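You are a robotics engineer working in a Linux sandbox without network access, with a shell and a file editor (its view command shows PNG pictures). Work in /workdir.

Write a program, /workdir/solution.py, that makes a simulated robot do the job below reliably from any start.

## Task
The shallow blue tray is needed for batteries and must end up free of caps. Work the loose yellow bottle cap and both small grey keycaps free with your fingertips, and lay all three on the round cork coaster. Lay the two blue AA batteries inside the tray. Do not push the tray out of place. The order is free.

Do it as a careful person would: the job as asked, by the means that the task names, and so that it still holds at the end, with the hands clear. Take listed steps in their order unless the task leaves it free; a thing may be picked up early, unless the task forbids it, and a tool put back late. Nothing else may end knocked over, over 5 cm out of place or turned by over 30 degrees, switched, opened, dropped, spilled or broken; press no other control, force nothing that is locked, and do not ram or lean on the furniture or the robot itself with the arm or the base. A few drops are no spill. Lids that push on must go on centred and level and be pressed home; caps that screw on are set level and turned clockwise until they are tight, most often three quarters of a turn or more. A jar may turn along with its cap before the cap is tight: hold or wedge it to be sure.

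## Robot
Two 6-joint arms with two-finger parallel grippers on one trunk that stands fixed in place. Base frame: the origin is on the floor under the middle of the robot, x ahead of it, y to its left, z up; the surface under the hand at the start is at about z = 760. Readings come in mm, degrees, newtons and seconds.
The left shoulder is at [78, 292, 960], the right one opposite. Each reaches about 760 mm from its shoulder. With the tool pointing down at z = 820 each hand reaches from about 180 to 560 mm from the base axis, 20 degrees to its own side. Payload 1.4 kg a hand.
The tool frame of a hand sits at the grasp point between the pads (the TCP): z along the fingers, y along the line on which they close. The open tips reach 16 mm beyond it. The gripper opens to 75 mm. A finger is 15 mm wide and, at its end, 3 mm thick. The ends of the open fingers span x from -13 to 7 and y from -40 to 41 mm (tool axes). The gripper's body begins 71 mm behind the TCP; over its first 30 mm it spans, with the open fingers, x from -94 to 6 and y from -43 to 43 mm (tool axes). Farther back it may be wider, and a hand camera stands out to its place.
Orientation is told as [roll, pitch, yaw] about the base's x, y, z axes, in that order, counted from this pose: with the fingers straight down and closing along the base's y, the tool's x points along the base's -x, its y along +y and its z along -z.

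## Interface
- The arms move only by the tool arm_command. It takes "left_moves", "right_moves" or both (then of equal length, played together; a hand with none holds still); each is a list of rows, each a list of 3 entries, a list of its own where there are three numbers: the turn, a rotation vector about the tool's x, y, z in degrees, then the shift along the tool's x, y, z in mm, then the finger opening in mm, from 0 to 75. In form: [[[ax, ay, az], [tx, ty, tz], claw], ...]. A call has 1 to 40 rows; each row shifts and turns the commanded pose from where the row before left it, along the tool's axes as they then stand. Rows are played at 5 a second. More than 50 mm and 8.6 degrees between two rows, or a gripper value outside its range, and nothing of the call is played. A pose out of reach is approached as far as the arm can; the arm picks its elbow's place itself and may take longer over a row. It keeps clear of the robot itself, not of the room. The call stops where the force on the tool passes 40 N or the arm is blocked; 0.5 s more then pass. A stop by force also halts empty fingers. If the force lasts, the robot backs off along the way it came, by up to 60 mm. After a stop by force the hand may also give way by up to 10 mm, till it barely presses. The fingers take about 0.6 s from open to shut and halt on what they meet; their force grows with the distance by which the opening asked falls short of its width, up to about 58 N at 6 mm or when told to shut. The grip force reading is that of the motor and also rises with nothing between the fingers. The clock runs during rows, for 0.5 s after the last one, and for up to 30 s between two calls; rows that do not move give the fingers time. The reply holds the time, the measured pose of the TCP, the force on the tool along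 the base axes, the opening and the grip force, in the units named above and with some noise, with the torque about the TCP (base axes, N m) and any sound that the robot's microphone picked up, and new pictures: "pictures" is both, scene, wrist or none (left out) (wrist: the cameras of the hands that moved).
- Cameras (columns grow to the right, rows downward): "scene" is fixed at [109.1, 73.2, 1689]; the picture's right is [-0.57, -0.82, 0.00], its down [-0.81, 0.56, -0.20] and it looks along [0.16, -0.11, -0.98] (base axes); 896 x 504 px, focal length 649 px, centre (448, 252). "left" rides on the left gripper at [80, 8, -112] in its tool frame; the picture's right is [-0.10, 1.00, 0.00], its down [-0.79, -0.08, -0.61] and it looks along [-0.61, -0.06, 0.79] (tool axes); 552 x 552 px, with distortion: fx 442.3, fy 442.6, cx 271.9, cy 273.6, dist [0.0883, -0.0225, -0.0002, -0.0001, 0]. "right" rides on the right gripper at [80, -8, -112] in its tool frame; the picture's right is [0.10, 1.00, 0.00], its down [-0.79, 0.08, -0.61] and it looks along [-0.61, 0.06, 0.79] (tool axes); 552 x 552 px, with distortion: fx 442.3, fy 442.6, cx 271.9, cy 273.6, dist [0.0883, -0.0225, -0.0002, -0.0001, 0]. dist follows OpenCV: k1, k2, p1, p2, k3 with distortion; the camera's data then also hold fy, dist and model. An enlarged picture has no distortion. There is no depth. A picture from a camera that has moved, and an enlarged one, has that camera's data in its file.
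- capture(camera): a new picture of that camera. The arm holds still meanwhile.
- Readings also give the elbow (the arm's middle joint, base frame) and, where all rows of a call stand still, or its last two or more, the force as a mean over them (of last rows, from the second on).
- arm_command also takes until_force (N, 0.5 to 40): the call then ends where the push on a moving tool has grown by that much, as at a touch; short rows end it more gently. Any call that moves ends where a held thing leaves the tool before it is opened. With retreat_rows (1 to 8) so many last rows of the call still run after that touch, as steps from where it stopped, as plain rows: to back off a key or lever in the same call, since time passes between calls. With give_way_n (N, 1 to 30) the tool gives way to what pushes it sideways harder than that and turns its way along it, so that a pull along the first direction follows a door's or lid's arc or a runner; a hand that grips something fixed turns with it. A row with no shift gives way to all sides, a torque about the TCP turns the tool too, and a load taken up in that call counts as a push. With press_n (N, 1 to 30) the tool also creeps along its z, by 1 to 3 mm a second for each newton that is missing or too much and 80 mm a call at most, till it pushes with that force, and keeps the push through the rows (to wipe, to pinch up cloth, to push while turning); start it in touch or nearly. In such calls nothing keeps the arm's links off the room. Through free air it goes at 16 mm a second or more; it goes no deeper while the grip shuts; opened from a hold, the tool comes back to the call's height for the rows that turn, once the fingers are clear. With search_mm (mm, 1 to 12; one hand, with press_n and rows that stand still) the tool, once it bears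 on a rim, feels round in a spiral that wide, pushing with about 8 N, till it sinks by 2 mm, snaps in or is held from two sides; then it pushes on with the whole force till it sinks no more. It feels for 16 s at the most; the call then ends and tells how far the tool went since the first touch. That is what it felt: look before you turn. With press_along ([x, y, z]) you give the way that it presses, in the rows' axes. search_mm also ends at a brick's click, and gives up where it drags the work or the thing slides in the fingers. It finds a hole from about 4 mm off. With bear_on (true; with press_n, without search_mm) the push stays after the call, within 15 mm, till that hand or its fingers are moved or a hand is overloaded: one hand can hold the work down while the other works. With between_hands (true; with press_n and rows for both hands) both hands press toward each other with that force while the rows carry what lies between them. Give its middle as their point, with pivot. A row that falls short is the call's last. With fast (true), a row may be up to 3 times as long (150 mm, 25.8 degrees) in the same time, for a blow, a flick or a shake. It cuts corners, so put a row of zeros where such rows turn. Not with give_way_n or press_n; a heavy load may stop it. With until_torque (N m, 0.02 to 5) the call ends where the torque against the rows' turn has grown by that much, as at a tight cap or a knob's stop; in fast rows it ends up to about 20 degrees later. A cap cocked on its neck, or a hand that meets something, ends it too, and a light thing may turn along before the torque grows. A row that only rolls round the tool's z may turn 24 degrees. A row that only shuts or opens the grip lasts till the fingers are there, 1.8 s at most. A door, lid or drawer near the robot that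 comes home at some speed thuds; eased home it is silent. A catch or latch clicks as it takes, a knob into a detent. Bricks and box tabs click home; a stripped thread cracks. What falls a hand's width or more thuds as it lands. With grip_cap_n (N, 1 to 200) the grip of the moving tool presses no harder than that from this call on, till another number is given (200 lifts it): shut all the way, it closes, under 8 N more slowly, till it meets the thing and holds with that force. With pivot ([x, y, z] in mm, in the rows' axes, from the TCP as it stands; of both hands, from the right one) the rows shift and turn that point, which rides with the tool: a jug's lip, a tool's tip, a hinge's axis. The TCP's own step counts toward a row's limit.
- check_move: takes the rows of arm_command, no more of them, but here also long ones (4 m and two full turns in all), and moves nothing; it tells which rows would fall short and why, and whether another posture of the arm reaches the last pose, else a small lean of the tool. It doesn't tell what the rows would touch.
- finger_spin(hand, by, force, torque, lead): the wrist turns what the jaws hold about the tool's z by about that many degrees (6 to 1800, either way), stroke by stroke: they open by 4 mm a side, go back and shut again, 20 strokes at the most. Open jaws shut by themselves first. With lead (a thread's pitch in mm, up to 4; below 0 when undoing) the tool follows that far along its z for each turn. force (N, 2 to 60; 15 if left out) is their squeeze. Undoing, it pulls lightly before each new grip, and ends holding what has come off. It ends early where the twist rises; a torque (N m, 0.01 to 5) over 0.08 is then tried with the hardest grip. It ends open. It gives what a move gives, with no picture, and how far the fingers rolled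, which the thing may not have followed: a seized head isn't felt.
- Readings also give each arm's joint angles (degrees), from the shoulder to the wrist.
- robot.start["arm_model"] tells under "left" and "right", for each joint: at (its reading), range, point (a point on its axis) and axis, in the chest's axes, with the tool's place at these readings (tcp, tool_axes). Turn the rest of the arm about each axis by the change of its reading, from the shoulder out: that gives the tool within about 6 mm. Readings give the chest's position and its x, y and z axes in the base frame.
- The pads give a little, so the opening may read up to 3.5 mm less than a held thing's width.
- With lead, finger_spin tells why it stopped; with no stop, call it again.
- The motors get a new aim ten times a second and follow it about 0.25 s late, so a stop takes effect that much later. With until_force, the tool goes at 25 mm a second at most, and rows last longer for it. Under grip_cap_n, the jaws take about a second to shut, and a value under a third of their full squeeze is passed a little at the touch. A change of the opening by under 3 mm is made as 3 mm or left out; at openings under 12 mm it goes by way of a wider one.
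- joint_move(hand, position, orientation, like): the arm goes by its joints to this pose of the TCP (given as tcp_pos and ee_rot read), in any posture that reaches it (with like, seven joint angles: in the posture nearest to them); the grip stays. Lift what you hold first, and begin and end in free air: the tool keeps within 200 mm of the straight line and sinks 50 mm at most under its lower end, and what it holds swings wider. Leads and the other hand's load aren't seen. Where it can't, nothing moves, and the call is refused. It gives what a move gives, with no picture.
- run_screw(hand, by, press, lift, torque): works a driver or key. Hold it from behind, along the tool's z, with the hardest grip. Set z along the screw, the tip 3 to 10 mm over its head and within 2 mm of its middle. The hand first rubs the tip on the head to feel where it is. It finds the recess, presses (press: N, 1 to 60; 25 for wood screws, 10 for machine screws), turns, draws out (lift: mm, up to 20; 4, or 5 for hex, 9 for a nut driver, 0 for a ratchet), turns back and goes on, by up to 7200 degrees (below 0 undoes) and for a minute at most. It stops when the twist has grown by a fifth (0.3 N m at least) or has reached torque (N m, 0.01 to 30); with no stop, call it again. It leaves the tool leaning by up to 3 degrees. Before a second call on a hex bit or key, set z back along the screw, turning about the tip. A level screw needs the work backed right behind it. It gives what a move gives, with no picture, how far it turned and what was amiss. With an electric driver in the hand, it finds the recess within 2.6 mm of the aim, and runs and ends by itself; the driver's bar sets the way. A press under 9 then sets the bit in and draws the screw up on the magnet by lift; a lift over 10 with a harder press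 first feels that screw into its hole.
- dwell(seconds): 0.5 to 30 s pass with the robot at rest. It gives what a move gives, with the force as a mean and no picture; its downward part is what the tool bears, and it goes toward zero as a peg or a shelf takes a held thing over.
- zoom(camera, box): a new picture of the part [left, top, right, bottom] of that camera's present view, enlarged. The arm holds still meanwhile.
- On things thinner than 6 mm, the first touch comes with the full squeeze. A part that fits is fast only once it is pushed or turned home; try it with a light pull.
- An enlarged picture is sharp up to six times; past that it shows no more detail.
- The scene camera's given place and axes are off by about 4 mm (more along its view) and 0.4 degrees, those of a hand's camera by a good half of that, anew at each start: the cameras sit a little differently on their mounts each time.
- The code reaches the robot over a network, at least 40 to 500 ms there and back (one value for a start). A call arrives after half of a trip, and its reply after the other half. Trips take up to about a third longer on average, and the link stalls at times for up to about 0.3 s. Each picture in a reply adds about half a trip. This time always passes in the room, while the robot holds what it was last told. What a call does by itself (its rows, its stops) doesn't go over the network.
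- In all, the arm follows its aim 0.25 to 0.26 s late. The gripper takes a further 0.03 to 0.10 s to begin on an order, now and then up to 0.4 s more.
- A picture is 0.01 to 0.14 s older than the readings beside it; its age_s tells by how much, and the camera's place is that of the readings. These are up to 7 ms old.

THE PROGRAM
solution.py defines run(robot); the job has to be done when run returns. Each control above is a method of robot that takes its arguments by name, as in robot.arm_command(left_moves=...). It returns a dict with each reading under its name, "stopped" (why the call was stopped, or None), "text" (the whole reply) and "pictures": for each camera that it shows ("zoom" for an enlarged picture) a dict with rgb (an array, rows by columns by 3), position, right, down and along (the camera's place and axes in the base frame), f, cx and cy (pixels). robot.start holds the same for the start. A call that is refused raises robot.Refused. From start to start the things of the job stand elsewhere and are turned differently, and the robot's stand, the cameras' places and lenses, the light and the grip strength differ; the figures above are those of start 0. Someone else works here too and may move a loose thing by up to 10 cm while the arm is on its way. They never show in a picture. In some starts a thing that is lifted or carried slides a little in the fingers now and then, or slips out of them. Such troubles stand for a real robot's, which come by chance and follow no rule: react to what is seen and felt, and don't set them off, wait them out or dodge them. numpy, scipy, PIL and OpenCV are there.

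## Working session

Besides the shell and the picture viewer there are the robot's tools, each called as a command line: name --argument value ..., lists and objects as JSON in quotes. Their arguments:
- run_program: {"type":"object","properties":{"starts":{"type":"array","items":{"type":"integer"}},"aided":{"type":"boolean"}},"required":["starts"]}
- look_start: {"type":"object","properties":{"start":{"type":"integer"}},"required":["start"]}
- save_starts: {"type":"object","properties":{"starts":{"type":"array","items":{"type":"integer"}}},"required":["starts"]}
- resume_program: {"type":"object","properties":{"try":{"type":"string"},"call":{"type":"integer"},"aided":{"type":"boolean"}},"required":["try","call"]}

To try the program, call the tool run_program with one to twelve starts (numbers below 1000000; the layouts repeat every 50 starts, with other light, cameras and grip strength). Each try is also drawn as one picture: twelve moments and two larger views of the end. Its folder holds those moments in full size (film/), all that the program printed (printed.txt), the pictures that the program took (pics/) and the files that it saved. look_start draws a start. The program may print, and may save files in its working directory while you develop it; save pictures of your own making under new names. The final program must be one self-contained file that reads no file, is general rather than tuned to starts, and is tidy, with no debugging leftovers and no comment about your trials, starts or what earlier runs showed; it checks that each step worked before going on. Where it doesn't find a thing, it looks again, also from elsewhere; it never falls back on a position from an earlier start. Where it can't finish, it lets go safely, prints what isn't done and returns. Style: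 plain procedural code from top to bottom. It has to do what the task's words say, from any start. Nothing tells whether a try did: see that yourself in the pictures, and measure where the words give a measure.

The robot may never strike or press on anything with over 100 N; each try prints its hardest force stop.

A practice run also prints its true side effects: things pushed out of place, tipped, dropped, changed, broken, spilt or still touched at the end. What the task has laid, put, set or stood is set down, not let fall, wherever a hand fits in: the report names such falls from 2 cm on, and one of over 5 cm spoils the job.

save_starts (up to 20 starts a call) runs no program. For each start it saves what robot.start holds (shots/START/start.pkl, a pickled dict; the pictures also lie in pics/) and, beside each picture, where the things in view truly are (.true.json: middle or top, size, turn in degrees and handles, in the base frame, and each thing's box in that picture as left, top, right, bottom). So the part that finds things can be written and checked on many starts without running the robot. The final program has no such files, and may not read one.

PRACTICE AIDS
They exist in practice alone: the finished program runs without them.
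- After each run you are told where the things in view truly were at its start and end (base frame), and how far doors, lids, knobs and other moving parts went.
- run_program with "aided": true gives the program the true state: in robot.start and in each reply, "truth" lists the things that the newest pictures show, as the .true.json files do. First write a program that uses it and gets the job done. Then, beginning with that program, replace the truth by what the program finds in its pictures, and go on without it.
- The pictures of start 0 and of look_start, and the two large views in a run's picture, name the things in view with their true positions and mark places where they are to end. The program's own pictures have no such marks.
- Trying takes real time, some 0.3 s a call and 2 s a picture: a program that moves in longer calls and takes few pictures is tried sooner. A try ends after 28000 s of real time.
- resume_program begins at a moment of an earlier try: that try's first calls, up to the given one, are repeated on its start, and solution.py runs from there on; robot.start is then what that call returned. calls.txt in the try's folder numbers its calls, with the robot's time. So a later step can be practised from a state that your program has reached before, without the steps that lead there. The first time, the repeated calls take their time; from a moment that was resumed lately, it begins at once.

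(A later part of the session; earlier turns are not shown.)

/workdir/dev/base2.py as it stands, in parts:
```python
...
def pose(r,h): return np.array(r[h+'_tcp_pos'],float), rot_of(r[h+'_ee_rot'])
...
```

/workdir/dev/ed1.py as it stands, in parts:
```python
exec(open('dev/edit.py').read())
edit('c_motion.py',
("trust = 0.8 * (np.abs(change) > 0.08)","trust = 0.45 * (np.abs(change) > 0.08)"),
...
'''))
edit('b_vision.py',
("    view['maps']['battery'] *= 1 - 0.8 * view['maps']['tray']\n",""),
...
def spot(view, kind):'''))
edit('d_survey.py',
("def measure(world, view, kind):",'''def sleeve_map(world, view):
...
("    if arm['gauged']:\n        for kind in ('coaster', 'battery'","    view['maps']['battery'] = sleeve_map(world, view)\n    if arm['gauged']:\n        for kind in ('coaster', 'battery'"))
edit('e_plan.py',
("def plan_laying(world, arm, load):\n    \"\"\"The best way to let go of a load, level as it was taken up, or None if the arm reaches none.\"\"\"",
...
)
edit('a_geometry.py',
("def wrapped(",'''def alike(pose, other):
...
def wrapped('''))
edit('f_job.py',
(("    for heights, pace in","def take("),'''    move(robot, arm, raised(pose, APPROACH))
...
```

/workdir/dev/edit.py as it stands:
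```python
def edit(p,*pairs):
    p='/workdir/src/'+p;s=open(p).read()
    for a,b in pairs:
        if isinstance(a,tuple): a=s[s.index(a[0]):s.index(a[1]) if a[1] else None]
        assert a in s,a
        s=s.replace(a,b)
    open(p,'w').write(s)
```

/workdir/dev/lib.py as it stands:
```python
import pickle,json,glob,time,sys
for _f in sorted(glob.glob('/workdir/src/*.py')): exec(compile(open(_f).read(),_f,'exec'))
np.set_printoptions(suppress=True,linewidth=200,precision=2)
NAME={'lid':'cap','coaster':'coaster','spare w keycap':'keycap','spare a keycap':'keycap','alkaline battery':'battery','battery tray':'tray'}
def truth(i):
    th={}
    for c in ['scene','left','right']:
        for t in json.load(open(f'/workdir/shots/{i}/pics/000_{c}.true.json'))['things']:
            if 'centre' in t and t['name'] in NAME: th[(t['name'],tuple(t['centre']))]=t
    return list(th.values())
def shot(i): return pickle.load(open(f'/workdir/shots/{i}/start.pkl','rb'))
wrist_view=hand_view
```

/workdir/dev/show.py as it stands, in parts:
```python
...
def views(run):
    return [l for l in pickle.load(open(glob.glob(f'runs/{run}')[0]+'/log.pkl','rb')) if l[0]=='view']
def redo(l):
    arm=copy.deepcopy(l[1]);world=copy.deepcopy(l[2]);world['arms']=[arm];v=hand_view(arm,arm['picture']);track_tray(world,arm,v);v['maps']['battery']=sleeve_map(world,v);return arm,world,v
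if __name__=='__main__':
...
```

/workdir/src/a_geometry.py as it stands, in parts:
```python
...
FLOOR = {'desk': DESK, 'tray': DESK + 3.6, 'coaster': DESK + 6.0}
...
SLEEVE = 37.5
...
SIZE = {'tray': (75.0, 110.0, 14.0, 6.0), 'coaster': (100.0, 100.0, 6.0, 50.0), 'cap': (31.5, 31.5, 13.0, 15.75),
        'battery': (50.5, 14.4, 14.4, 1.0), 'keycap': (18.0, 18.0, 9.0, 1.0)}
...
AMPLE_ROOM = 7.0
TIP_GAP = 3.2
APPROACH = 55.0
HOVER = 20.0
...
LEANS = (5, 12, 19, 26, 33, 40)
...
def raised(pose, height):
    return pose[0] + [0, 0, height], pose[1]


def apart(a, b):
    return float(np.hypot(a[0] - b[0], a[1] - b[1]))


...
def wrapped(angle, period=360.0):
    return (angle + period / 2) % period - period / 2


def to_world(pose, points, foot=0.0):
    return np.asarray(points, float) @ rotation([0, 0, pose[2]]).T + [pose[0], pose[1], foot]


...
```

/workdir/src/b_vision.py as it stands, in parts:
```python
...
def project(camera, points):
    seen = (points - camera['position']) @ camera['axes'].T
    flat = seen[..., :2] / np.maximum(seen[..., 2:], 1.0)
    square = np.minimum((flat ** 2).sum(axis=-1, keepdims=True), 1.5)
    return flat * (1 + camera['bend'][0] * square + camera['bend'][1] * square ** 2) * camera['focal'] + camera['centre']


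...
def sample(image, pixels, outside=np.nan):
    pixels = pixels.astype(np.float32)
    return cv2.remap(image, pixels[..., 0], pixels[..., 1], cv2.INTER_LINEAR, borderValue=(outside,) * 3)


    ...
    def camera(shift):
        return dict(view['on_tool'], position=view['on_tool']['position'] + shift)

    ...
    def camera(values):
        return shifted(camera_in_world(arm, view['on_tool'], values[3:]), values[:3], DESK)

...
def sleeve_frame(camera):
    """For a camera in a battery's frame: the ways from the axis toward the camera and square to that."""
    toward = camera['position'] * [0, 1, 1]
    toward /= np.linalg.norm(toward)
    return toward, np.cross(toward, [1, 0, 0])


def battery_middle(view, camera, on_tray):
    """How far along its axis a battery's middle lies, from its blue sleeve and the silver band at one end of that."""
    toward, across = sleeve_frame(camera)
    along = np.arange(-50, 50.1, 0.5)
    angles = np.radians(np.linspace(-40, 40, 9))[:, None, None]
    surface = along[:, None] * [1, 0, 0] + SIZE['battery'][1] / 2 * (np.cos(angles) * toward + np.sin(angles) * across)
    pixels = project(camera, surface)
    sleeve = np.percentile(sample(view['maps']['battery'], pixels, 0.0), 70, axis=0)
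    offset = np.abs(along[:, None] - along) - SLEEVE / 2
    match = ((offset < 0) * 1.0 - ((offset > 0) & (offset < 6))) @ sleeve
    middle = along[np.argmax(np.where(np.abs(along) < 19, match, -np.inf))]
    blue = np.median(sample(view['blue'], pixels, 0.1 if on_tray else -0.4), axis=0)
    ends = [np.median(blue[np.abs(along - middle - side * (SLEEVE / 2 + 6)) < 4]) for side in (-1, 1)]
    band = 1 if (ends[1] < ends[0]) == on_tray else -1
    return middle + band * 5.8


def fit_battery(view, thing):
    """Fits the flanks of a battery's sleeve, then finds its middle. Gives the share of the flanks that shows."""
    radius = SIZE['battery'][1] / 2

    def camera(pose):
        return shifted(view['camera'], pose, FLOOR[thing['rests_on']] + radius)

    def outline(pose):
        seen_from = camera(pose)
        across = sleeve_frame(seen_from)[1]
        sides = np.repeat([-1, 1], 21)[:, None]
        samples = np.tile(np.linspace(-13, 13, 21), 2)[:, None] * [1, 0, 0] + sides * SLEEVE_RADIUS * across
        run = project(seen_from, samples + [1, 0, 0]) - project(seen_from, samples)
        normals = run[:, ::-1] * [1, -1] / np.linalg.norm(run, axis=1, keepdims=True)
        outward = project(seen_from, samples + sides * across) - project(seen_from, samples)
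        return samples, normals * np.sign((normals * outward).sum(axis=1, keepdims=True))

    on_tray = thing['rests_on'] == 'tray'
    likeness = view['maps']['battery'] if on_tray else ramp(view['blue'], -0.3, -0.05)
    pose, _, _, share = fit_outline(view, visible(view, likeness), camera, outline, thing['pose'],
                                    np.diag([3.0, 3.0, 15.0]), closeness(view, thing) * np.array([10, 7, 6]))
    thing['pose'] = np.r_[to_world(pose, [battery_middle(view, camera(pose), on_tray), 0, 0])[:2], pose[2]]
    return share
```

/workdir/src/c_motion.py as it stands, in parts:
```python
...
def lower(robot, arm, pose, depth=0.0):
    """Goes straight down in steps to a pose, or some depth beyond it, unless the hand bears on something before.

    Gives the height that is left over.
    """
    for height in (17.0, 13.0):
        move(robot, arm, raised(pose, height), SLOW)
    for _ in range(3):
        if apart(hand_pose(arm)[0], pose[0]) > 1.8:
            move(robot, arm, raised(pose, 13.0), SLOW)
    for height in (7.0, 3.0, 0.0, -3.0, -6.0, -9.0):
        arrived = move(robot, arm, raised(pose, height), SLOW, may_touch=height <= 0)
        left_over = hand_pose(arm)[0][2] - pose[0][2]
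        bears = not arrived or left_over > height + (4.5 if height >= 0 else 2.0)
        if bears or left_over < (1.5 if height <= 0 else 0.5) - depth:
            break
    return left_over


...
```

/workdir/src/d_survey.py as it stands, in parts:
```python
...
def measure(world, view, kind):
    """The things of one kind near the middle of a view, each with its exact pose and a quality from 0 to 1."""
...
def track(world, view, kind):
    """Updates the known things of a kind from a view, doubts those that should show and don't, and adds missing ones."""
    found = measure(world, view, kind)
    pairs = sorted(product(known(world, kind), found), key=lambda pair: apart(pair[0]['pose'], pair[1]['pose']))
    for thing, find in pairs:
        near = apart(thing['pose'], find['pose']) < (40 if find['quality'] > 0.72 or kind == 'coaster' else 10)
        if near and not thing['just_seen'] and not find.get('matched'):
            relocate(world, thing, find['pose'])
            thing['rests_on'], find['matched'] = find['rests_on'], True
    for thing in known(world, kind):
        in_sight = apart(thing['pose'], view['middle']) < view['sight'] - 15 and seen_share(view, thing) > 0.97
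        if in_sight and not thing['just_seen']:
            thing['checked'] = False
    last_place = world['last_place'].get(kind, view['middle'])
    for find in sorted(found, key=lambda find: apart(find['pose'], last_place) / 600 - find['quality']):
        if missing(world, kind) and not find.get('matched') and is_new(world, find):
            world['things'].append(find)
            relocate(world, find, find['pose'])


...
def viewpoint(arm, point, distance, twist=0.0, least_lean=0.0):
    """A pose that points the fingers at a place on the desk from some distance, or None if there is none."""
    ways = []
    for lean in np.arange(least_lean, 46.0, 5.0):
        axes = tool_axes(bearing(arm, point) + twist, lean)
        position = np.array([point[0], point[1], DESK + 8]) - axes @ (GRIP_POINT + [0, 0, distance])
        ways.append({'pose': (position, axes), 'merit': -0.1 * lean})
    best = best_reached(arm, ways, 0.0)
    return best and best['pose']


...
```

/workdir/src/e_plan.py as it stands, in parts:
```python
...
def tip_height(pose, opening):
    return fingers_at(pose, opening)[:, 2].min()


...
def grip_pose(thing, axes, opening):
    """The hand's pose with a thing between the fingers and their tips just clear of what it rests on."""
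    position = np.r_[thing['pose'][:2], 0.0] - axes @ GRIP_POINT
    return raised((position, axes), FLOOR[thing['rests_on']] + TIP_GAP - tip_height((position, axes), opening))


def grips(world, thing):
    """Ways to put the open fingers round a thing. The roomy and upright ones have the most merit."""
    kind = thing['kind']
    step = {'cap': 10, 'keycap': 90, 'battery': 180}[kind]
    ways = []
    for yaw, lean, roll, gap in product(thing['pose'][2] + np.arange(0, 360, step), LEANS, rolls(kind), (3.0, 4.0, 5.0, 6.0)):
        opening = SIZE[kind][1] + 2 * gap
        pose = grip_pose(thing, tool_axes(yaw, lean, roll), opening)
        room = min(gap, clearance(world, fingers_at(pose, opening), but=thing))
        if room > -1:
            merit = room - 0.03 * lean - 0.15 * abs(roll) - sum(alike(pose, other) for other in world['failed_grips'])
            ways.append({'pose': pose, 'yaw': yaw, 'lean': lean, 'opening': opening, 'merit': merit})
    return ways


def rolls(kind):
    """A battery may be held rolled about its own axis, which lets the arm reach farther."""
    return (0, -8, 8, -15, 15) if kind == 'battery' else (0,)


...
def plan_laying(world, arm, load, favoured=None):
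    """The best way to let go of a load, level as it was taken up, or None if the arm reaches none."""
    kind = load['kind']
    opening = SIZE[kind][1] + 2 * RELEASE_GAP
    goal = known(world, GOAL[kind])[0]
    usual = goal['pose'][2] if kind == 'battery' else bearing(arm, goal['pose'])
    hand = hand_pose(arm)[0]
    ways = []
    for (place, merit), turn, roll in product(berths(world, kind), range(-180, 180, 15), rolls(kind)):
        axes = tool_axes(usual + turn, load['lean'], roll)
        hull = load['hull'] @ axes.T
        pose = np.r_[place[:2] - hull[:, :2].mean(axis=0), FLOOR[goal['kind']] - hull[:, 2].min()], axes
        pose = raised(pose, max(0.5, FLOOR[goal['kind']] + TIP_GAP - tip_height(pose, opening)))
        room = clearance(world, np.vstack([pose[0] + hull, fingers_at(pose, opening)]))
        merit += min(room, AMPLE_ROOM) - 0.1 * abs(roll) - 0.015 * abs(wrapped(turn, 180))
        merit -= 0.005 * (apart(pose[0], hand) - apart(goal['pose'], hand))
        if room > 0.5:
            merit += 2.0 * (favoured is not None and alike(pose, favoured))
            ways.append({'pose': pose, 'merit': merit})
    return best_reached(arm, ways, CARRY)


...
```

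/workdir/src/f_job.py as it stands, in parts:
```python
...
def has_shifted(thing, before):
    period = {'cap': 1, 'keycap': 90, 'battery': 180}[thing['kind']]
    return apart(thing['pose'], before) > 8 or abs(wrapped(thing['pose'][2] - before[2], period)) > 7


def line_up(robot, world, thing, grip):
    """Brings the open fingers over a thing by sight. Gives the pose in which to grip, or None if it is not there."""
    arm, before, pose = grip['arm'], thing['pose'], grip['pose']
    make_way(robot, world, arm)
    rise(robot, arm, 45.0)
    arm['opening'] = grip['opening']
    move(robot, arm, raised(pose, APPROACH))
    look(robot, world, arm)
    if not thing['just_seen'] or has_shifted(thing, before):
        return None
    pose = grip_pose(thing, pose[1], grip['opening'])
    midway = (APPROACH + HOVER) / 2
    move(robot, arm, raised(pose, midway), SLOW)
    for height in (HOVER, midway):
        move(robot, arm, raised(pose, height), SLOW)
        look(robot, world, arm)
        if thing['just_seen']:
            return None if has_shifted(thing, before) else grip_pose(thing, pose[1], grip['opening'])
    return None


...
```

```bash
cd /workdir && python dev/sm.py '014*' && tail -22 runs/014_start4/dev.txt | cut -c1-170
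```

```text
014_start10 V29 Ltra Lcoa Lbat | capl12 g31.0/6.8 r/10.1 i | keyl5 g16.0/7.0 r/9.5 i | keyl19 g16.1/6.9 r/10.1 i | batr5 g13.7/0.9 r/6.6 i | batr5 g13.7/0.5 r/7.6 i i MOVED
014_start4 V33 Ltra Lcoa Lbat | capl26 X@10 | capl33 g31.2/6.1 r/9.5 i i | keyl19 g14.9/8.7 r/11.4 i | keyl26 g15.8/6.9 r/8.5 i | batr19 g13.7/-0.4 r/6.8 i | batr26 g13.4/-0.7 r/6.4 i i MOVED bat@13[5, -1, 0]
014_start5 V31 Ltra Lcoa Lbat | capl33 g30.9/7.4 r/11.8 i | keyl26 g16.7/5.6 r/8.2 i | keyl33 g16.7/5.4 r/9.2 i | batr12 g13.6/2.1 r/5.1 i | batr19 g13.6/-1.3 r/6.0 i i MOVED
014_start6 V35 Ltra Lcoa Lbat | capl26 X@10 | capl26 g31.1/5.8 i r/8.7 i | keyl19 g16.8/5.6 r/8.4 i | keyl12 g16.6/5.5 r/9.6 i | batr5 g13.7/-0.7 r/6.2 i | batr5 g13.7/-1.0 r/10.3 i i MOVED bat@21[1, -3, 1]
014_start7 V34 Ltra Lcoa Lbat | capl33 g31.1/5.7 r/9.3 i i i | keyl12 X@15 | keyl19 g15.8/7.0 r/10.8 i | keyl26 g16.2/6.4 r/9.6 i | batr19 g13.4/-1.0 i r/5.3 i | batr26 g13.4/0.4 r/6.9 i i MOVED
014_start9 V30 Ltra Lcoa | capl5 g31.1/5.5 r/10.2 i | keyl5 g16.8/5.5 r/8.6 i | keyl5 g15.7/7.5 r/11.4 i | batr5 X@20 | batr5 g13.7/0.9 r/9.5 i | batr12 X@25 | batr12 g13.7/1.3 r/6.1 i i MOVED
  152 t278 move r [507.9  21.2 800.8] err [ 0.4 -0.8 -0. ] F [-7.0, -5.8, -1.2] w 13.4
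  153 t280 move r [507.9  21.2 796.8] err [-0.3 -0.9 -3. ] F [-6.0, -4.7, 0.6] w 13.4
  154 t281 move r [507.9  21.2 790.8] err [0.6 0.2 2. ] F [0.8, 0.5, 0.6] w 13.4
  155 t282 move r [507.9  21.2 786.8] err [-0.1  0.9 -0.6] F [-0.4, -1.3, 1.9] w 13.4
  156 t283 move r [507.9  21.2 783.8] err [-0.6  1.  -0.5] F [5.2, 4.2, -0.9] w 13.4
  fingers 21.4 -> 21.6 0.0 shift [-0.7 -0.8  0.1] tips 6.4
  158 t288 move r [506.7  21.4 812. ] err [ 0.2 -0.2 -1.9] F [-0.2, -0.6, -2.2] w 21.6
< lay True
> inspect battery
  159 t290 move r [475.4  -3.2 893.7] err [-0.4 -0.6  0.9] F [5.4, 4.1, 1.2] w 74.9
 V32 r G tra[512,-3,-1]* coa[447,246,0] cap[464,226,0] key[423,247,-11] key[454,266,4] bat[515,-25,-1]* bat[529,16,-2]*
< inspect None
> inspect coaster
  161 t301 move r [ 230. -310.  980.] err [2.8 0.7 1.5] F [1.7, 0.2, -0.5] w 74.9
  162 t303 move l [449.4 245.4 901. ] err [-0.1 -0.5 -2.9] F [-7.4, 1.5, -1.4] w 74.9
 V33 l - tra[512,-3,-1] coa[446,244,0]* cap[463,224,0]* key[423,245,-11]* key[454,264,3]* bat[515,-25,-1] bat[529,16,-2]
< inspect None
> let_go
< let_go None
  164 t312 move l [230. 310. 980.] err [-5.   3.3  3.7] F [1.6, -0.6, 1.2] w 74.9
> let_go
< let_go None
```

```bash
cd /workdir && export OMP_NUM_THREADS=1 && python dev/show.py 014_start4:32 014_start4:9 014_start4:10 014_start6:10 014_start7:15 014_start9:20 014_start9:25 014_start9:24 014_start4:13; grep -A24 "> take cap left yaw.*lean 33" runs/014_start4/dev.txt | cut -c1-150 | sed 's/  */ /g'
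```

```text
014_start4:32 bat[529, 16, -2] q0.83 s0.83 a0.97 v1.00; bat[515, -25, -1] q0.79 s0.81 a0.88 v1.00; key[627, 76, 15] q0.53 s0.38 a0.36 v1.00
014_start4:9 bat[388, -152, -23] q0.75 s0.56 a0.99 v1.00; cap[505, -30, 0] q0.96 s0.88 a0.80 v1.00; key[476, -49, 6] q0.50 s0.51 a0.60 v1.00
014_start4:10 cap[516, -26, 0] q0.94 s0.80 a0.74 v1.00
014_start6:10 cap[449, -78, 0] q0.80 s0.78 a0.60 v1.00; key[419, -112, 88] q0.50 s0.39 a0.74 v0.90
014_start7:15 key[529, 21, -1] q0.89 s0.74 a0.94 v1.00; key[499, 22, -1] q0.82 s0.70 a1.00 v1.00
014_start9:20 bat[364, -63, -77] q0.84 s0.80 a0.95 v1.00
014_start9:25 bat[299, -11, -61] q0.85 s0.78 a0.96 v1.00
014_start9:24 bat[397, 39, 0] q0.98 s0.92 a0.96 v1.00
014_start4:13 coa[445, 244, 0] q0.52 s0.80 a0.62 v0.84
> take cap left yaw -90 lean 33 open 43.5 merit 4.7
 30 t71 move l [515.6 -20.2 838.5] err [ 1. 0. -1.4] F [-0.8, -0.7, 0.4] w 43.9
 V11 l G tra[516,2,0]* cap[516,-24,0]* key[501,30,1] key[532,29,0] coa[444,244,0] bat[539,-190,20] bat[388,-152,-23]
 32 t74 move l [516. -18.7 821. ] err [1.1 0.3 1.8] F [-0.8, -0.1, 1.6] w 43.9
 33 t76 move l [516. -18.7 803.5] err [-0.7 0.8 0.2] F [-0.9, 0.2, 1.5] w 43.9
 V12 l G tra[515,1,0]* cap[514,-26,0]* key[500,29,1]? key[530,29,0] coa[444,244,0] bat[539,-190,20] bat[388,-152,-23]
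 35 t78 move l [514.5 -20.7 800.5] err [-1.2 0.9 -1.8] F [-12.3, 5.3, 1.0] w 43.9
 36 t80 move l [514.5 -20.7 796.5] err [-2.3 -0.3 -2.6] F [-1.9, 1.0, 1.3] w 43.9
 37 t81 move l [514.5 -20.7 796.5] err [ 2.6 -0.9 1.6] F [0.2, 0.1, -1.0] w 43.9
 38 t82 move l [514.5 -20.7 796.5] err [-1.6 0. 0.4] F [-0.3, 0.5, -1.0] w 43.9
 39 t84 move l [514.5 -20.7 790.5] err [-1.1 -1.1 1.5] F [-3.4, 2.9, 0.5] w 43.9
 40 t85 move l [514.5 -20.7 786.5] err [-1.4 0.5 -0.6] F [-3.1, 1.8, 0.7] w 43.9
 41 t86 move l [514.5 -20.7 783.5] err [-0.7 0.5 0.1] F [-0.6, -0.9, 1.3] w 43.9
 fingers 0.0 -> 31.2 11.6 shift [-1.5 -0.5 -0.8] tips 6.1
 43 t92 move l [512.3 -20.7 808.8] err [-1.3 1.7 -3.5] F [3.2, -1.8, -1.6] w 31.2
< take True
> lay
 44 t95 move l [450.3 224.6 811.9] err [-3. -0.6 -0.1] F [4.0, -0.6, -2.0] w 31.2
 V13 l - tra[515,1,0] key[500,29,1]? key[530,29,0] coa[445,244,0]* bat[539,-190,20] bat[388,-152,-23]
 46 t98 move l [451.5 225. 802.9] err [ 0.1 -2. 0.3] F [-2.1, 0.0, 0.9] w 31.2
 47 t99 move l [451.5 225. 798.9] err [-2.2 0.4 -2.8] F [0.8, 1.4, 2.2] w 31.2
 48 t100 move l [451.5 225. 798.9] err [ 0.2 2.1 -0.8] F [0.4, -0.7, -2.1] w 31.2
 49 t102 move l [451.5 225. 798.9] err [0.7 0.2 1.4] F [3.7, -0.7, -2.0] w 31.2
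 50 t103 move l [451.5 225. 792.9] err [-0.9 -0. -1.8] F [0.6, 0.0, 2.0] w 31.2
 51 t104 move l [451.5 225. 788.9] err [-0.4 -0.4 -1. ] F [0.9, 0.9, 1.9] w 31.2
```

View /workdir/dev/v.png

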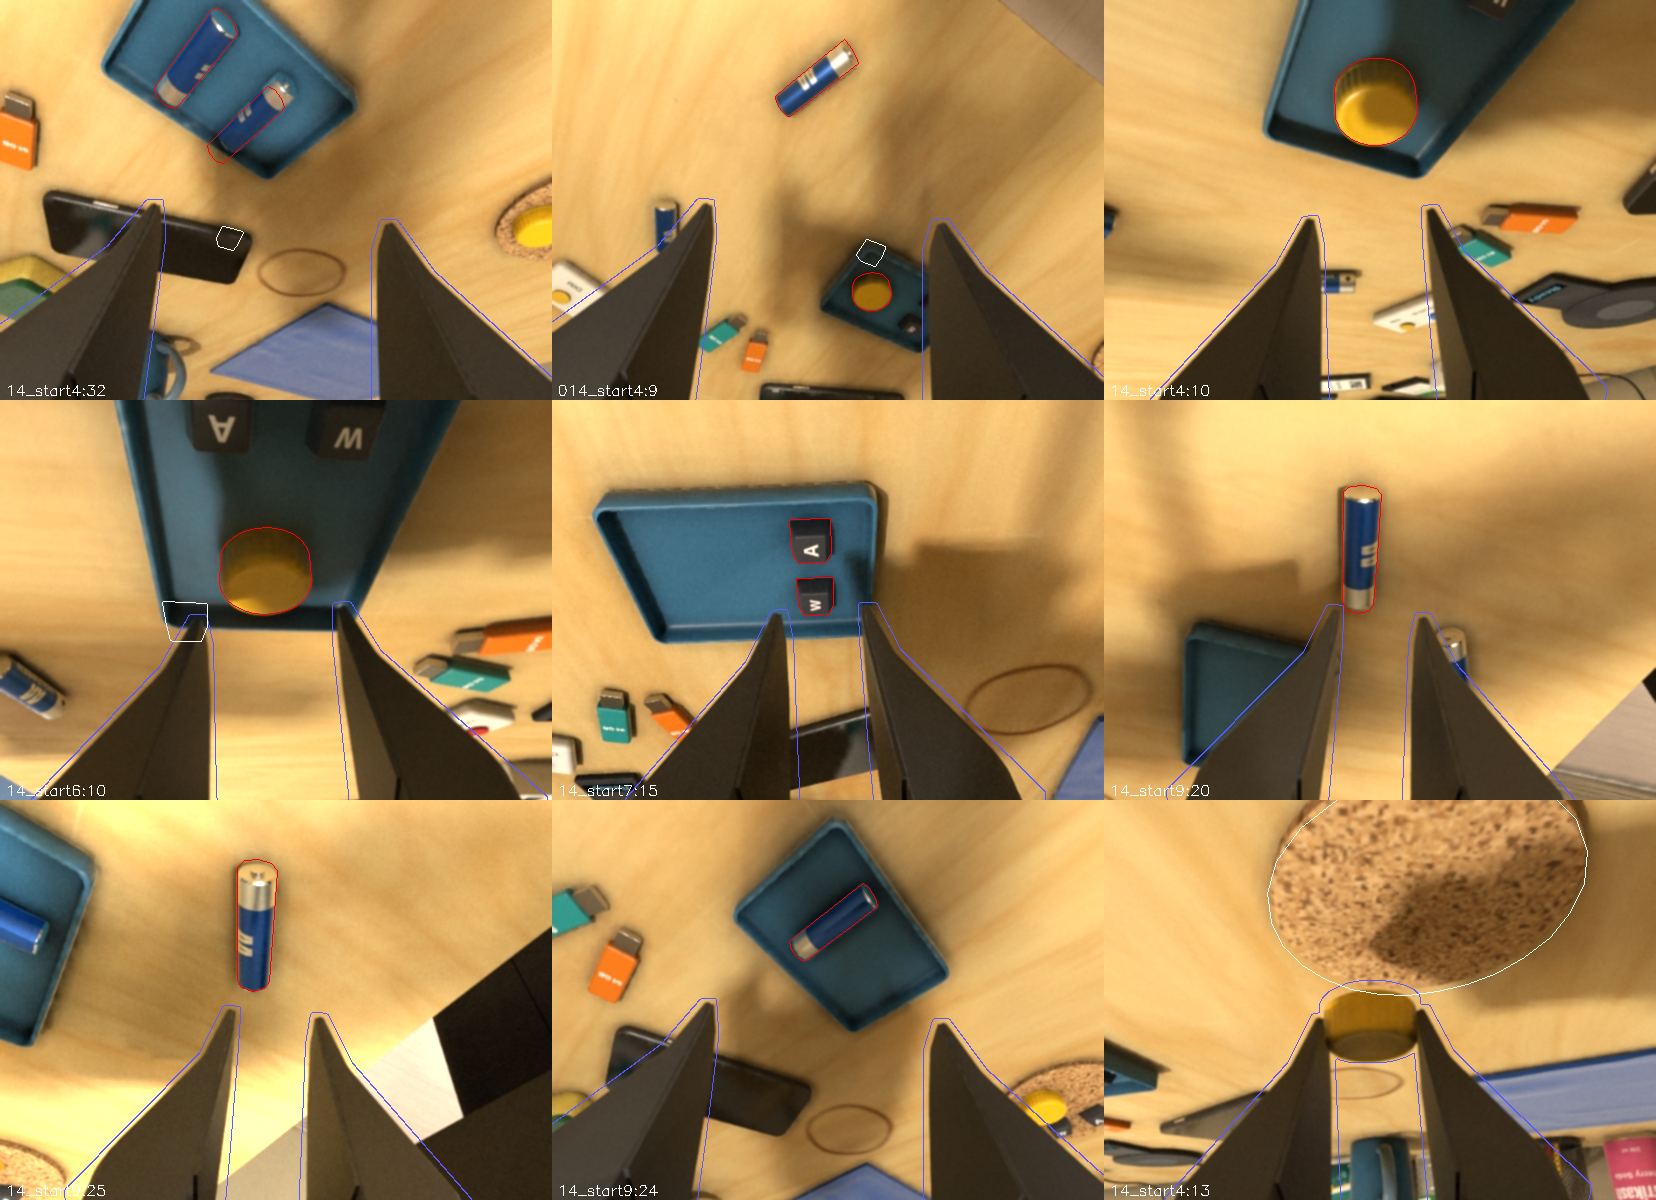

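```bash
cd /workdir && export OMP_NUM_THREADS=1 && cat > dev/u7.py <<'E'
exec(open('dev/show.py').read().split("if __name__")[0])
R=[];last={}
_bm=battery_middle
def battery_middle(view,camera,on_tray):
    m=_bm(view,camera,on_tray)
    toward, across = sleeve_frame(camera)
    along = np.arange(-50, 50.1, 0.5)
    angles = np.radians(np.linspace(-40, 40, 9))[:, None, None]
    surface = along[:, None] * [1, 0, 0] + SIZE['battery'][1] / 2 * (np.cos(angles) * toward + np.sin(angles) * across)
    pixels = project(camera, surface)
    sleeve = np.percentile(sample(view['maps']['battery'], pixels, 0.0), 70, axis=0)
    offset = np.abs(along[:, None] - along) - SLEEVE / 2
    match = ((offset < 0) * 1.0 - ((offset > 0) & (offset < 6))) @ sleeve
    middle = along[np.argmax(np.where(np.abs(along) < 19, match, -np.inf))]
    ends=[np.abs(along - middle - side * (SLEEVE / 2 + 6)) < 4 for side in (-1, 1)]
    last['d']=dict(old=np.sign(m-middle),blue=[sample(view['blue'],pixels)[:,e] for e in ends],rgb=[sample(view['sharp'],pixels)[:,e] for e in ends],clear=[sample(view['clear'],pixels,0.)[:,e] for e in ends],tray=on_tray)
    return m
_fb=fit_battery
def fit_battery(view,t):
    s=_fb(view,t);t['d']=last['d'];return s
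for run in [r.split('/')[-1] for a in sys.argv[1:] for r in sorted(glob.glob('runs/'+a))]:
    for k,l in enumerate(views(run)[:40]):
        if not l[1]['gauged']: continue
        T=[t for t in l[3] or [] if t['name']=='alkaline battery' and 'centre' in t]
        if not T: continue
        arm,world,v=redo(l)
        for t in measure(world,v,'battery'):
            q=min(T,key=lambda u:apart(u['centre'],t['pose']))
            if apart(q['centre'],t['pose'])<30: R.append(dict(t['d'],tag=f'{run}:{k}',truth=np.sign(np.cos(np.radians(q['yaw']-t['pose'][2])))))
pickle.dump(R,open('dev/u7.pkl','wb'));print(len(R))
E
sed -i "s/l\[2\]);world\['arms'\]/l[2]);world.setdefault('failed_grips',[]);world['arms']/" dev/show.py; python dev/u7.py '014*' '011*' && cat > dev/u8.py <<'E'
import pickle,numpy as np
np.set_printoptions(precision=2,suppress=True,linewidth=200)
R=pickle.load(open('dev/u7.pkl','rb'))
for tray in(False,True):
    S=[r for r in R if r['tray']==tray];ag=np.array([r['old']*r['truth'] for r in S]);sg=np.sign(ag.mean());print(tray,len(S),'old wrong',[r['tag'] for r,a in zip(S,ag) if a!=sg])
    B=np.array([[np.nanmedian(r['blue'][int(r['truth']*sg*s>0)]) for s in(1,-1)] for r in S]);print(' band',np.nanpercentile(B[:,0],[0,5,50,95,100]),'other',np.nanpercentile(B[:,1],[0,5,50,95,100]))
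    for lo,hi in((-.3,.1),(-.25,.1),(-.3,.15),(-.33,.15)):
        m=np.array([np.subtract(*[((r['blue'][int(r['truth']*sg*s>0)]>lo)&(r['blue'][int(r['truth']*sg*s>0)]<hi)).mean() for s in(1,-1)]) for r in S]);print(' ',lo,hi,np.sort(m)[:8])
E
python dev/u8.py
```

```text
134
False 100 old wrong ['014_start5:10', '014_start7:10', '011_start4:10']
 band [-0.38 -0.33 -0.24 -0.14 -0.09] other [-0.51 -0.42 -0.36 -0.33 -0.3 ]
  -0.3 0.1 [-0.35 -0.15 -0.14 -0.13  0.15  0.15  0.24  0.3 ]
  -0.25 0.1 [-0.22 -0.09 -0.07 -0.06  0.    0.    0.01  0.02]
  -0.3 0.15 [-0.35 -0.15 -0.14 -0.13  0.15  0.15  0.24  0.3 ]
  -0.33 0.15 [-0.35 -0.32 -0.29 -0.22 -0.17  0.1   0.19  0.2 ]
True 34 old wrong ['014_start4:32']
 band [-0.25 -0.23 -0.18 -0.09 -0.07] other [-0.25  0.    0.28  0.36  0.38]
  -0.3 0.1 [0.36 0.49 0.49 0.61 0.65 0.67 0.7  0.72]
  -0.25 0.1 [0.09 0.36 0.49 0.61 0.67 0.7  0.74 0.76]
  -0.3 0.15 [0.35 0.4  0.45 0.46 0.55 0.6  0.61 0.62]
  -0.33 0.15 [0.35 0.37 0.4  0.45 0.51 0.59 0.61 0.62]
```

```bash
cd /workdir && export OMP_NUM_THREADS=1 && cat >> dev/u8.py <<'E'
S=[r for r in R if not r['tray']];sg=np.sign(np.mean([r['old']*r['truth'] for r in S]))
m=np.array([np.subtract(*[((r['blue'][int(r['truth']*sg*s>0)]>-.3)&(r['blue'][int(r['truth']*sg*s>0)]<.1)).mean() for s in(1,-1)]) for r in S])
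print([(S[k]['tag'],round(m[k],2)) for k in np.argsort(m)[:7]])
E
python dev/u8.py | tail -1; python dev/show.py 014_start5:10 014_start7:10 011_start4:10
```

```text
[('011_start4:10', np.float64(-0.35)), ('014_start7:10', np.float64(-0.15)), ('014_start5:10', np.float64(-0.14)), ('011_start5:10', np.float64(-0.13)), ('011_start5:10', np.float64(0.15)), ('011_start2:33', np.float64(0.15)), ('011_start5:9', np.float64(0.24))]
014_start5:10 bat[489, -208, -82] q0.54 s0.63 a0.80 v1.00; cap[501, -79, 0] q0.90 s0.77 a0.75 v1.00; key[502, -213, 27] q0.56 s0.59 a0.35 v0.94
014_start7:10 bat[522, -124, -88] q0.56 s0.70 a0.79 v1.00; bat[498, -120, 82] q0.51 s0.69 a0.65 v1.00; cap[513, -32, 0] q0.63 s0.76 a0.62 v1.00; key[487, -128, 55] q0.51 s0.31 a0.38 v1.00
011_start4:10 bat[525, -179, -70] q0.59 s0.80 a0.76 v1.00; cap[516, -26, 0] q0.92 s0.74 a0.79 v1.00; key[547, -192, 17] q0.72 s0.58 a0.38 v1.00
```

View /workdir/dev/v.png

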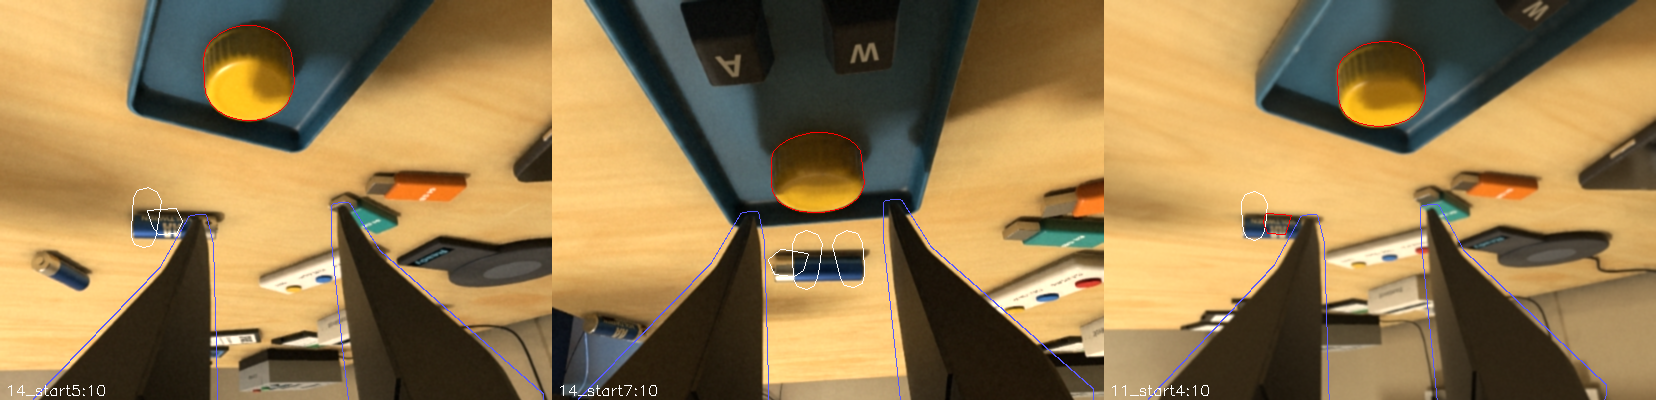

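```bash
cd /workdir && cat > dev/ed2.py <<'E'
exec(open('dev/edit.py').read())
edit('b_vision.py',
(("    blue = np.median(sample(view['blue'], pixels","def fit_battery("),'''    blue = sample(view['blue'], pixels, 1.0)
    silver = ((blue > -0.3) & (blue < 0.1)).mean(axis=0)
    band = max((-1, 1), key=lambda side: silver[np.abs(along - middle - side * (SLEEVE / 2 + 6)) < 4].mean())
    return middle + band * 5.8


'''),
("def battery_middle(view, camera, on_tray):","def battery_middle(view, camera):"),
("    on_tray = thing['rests_on'] == 'tray'\n    likeness = view['maps']['battery'] if on_tray else","    likeness = view['maps']['battery'] if thing['rests_on'] == 'tray' else"),
("battery_middle(view, camera(pose), on_tray)","battery_middle(view, camera(pose))"))
edit('a_geometry.py',
("TIP_GAP = 3.2\n","TIP_GAP = {'cap': 5.8, 'keycap': 4.0, 'battery': 3.8}\nTOP_WIDTH = {'cap': 31.5, 'keycap': 13.0, 'battery': 14.4}\n"),
("def to_world(",'''def turned(thing, pose):
    """By how much a thing's yaw differs from that of a pose, its symmetry allowed for."""
    period = {'keycap': 90, 'battery': 180}.get(thing['kind'])
    return abs(wrapped(thing['pose'][2] - pose[2], period)) if period else 0.0


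def to_world('''))
edit('d_survey.py',
("        near = apart(thing['pose'], find['pose']) < (40 if find['quality'] > 0.72 or kind == 'coaster' else 10)\n",
 "        sure = find['quality'] > 0.72 or kind == 'coaster'\n        near = apart(thing['pose'], find['pose']) < (40 if sure else 10) and (sure or turned(thing, find['pose']) < 25)\n"))
edit('e_plan.py',
("    return raised((position, axes), FLOOR[thing['rests_on']] + TIP_GAP - tip_height((position, axes), opening))",
 "    tips = FLOOR[thing['rests_on']] + TIP_GAP[thing['kind']]\n    return raised((position, axes), tips - tip_height((position, axes), opening))"),
("    for yaw, lean, roll, gap in product(thing['pose'][2] + np.arange(0, 360, step), LEANS, rolls(kind), (3.0, 4.0, 5.0, 6.0)):\n        opening = SIZE[kind][1] + 2 * gap\n",
 "    for yaw, lean, roll, gap in product(thing['pose'][2] + np.arange(0, 360, step), LEANS, rolls(kind), gaps):\n        opening = TOP_WIDTH[kind] + 2 * gap\n"),
("    ways = []\n    for yaw, lean","    gaps = (4.5, 5.5, 6.0) if kind == 'keycap' else (3.0, 4.0, 5.0, 6.0)\n    ways = []\n    for yaw, lean"),
("+ TIP_GAP - tip_height(pose, opening)))","+ TIP_GAP['battery'] - tip_height(pose, opening)))"))
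edit('f_job.py',
(("    period = {'cap': 1","def line_up("),"    return apart(thing['pose'], before) > 8 or turned(thing, before) > 7\n\n\n"))
edit('a_geometry.py',("TIP_GAP = {'cap': 5.8, 'keycap': 4.0, 'battery': 3.8}\n","TIP_GAP = 3.9\n"))
edit('e_plan.py',("TIP_GAP['battery']","TIP_GAP"),("TIP_GAP[thing['kind']]","TIP_GAP + 2.0 * (thing['kind'] == 'cap')"))
edit('c_motion.py',("(1.5 if height <= 0 else 0.5) - depth","(1.8 if height <= 0 else 0.5) - depth"))
E
python dev/ed2.py && bash dev/build.sh dev
```

```text
(no output)
```

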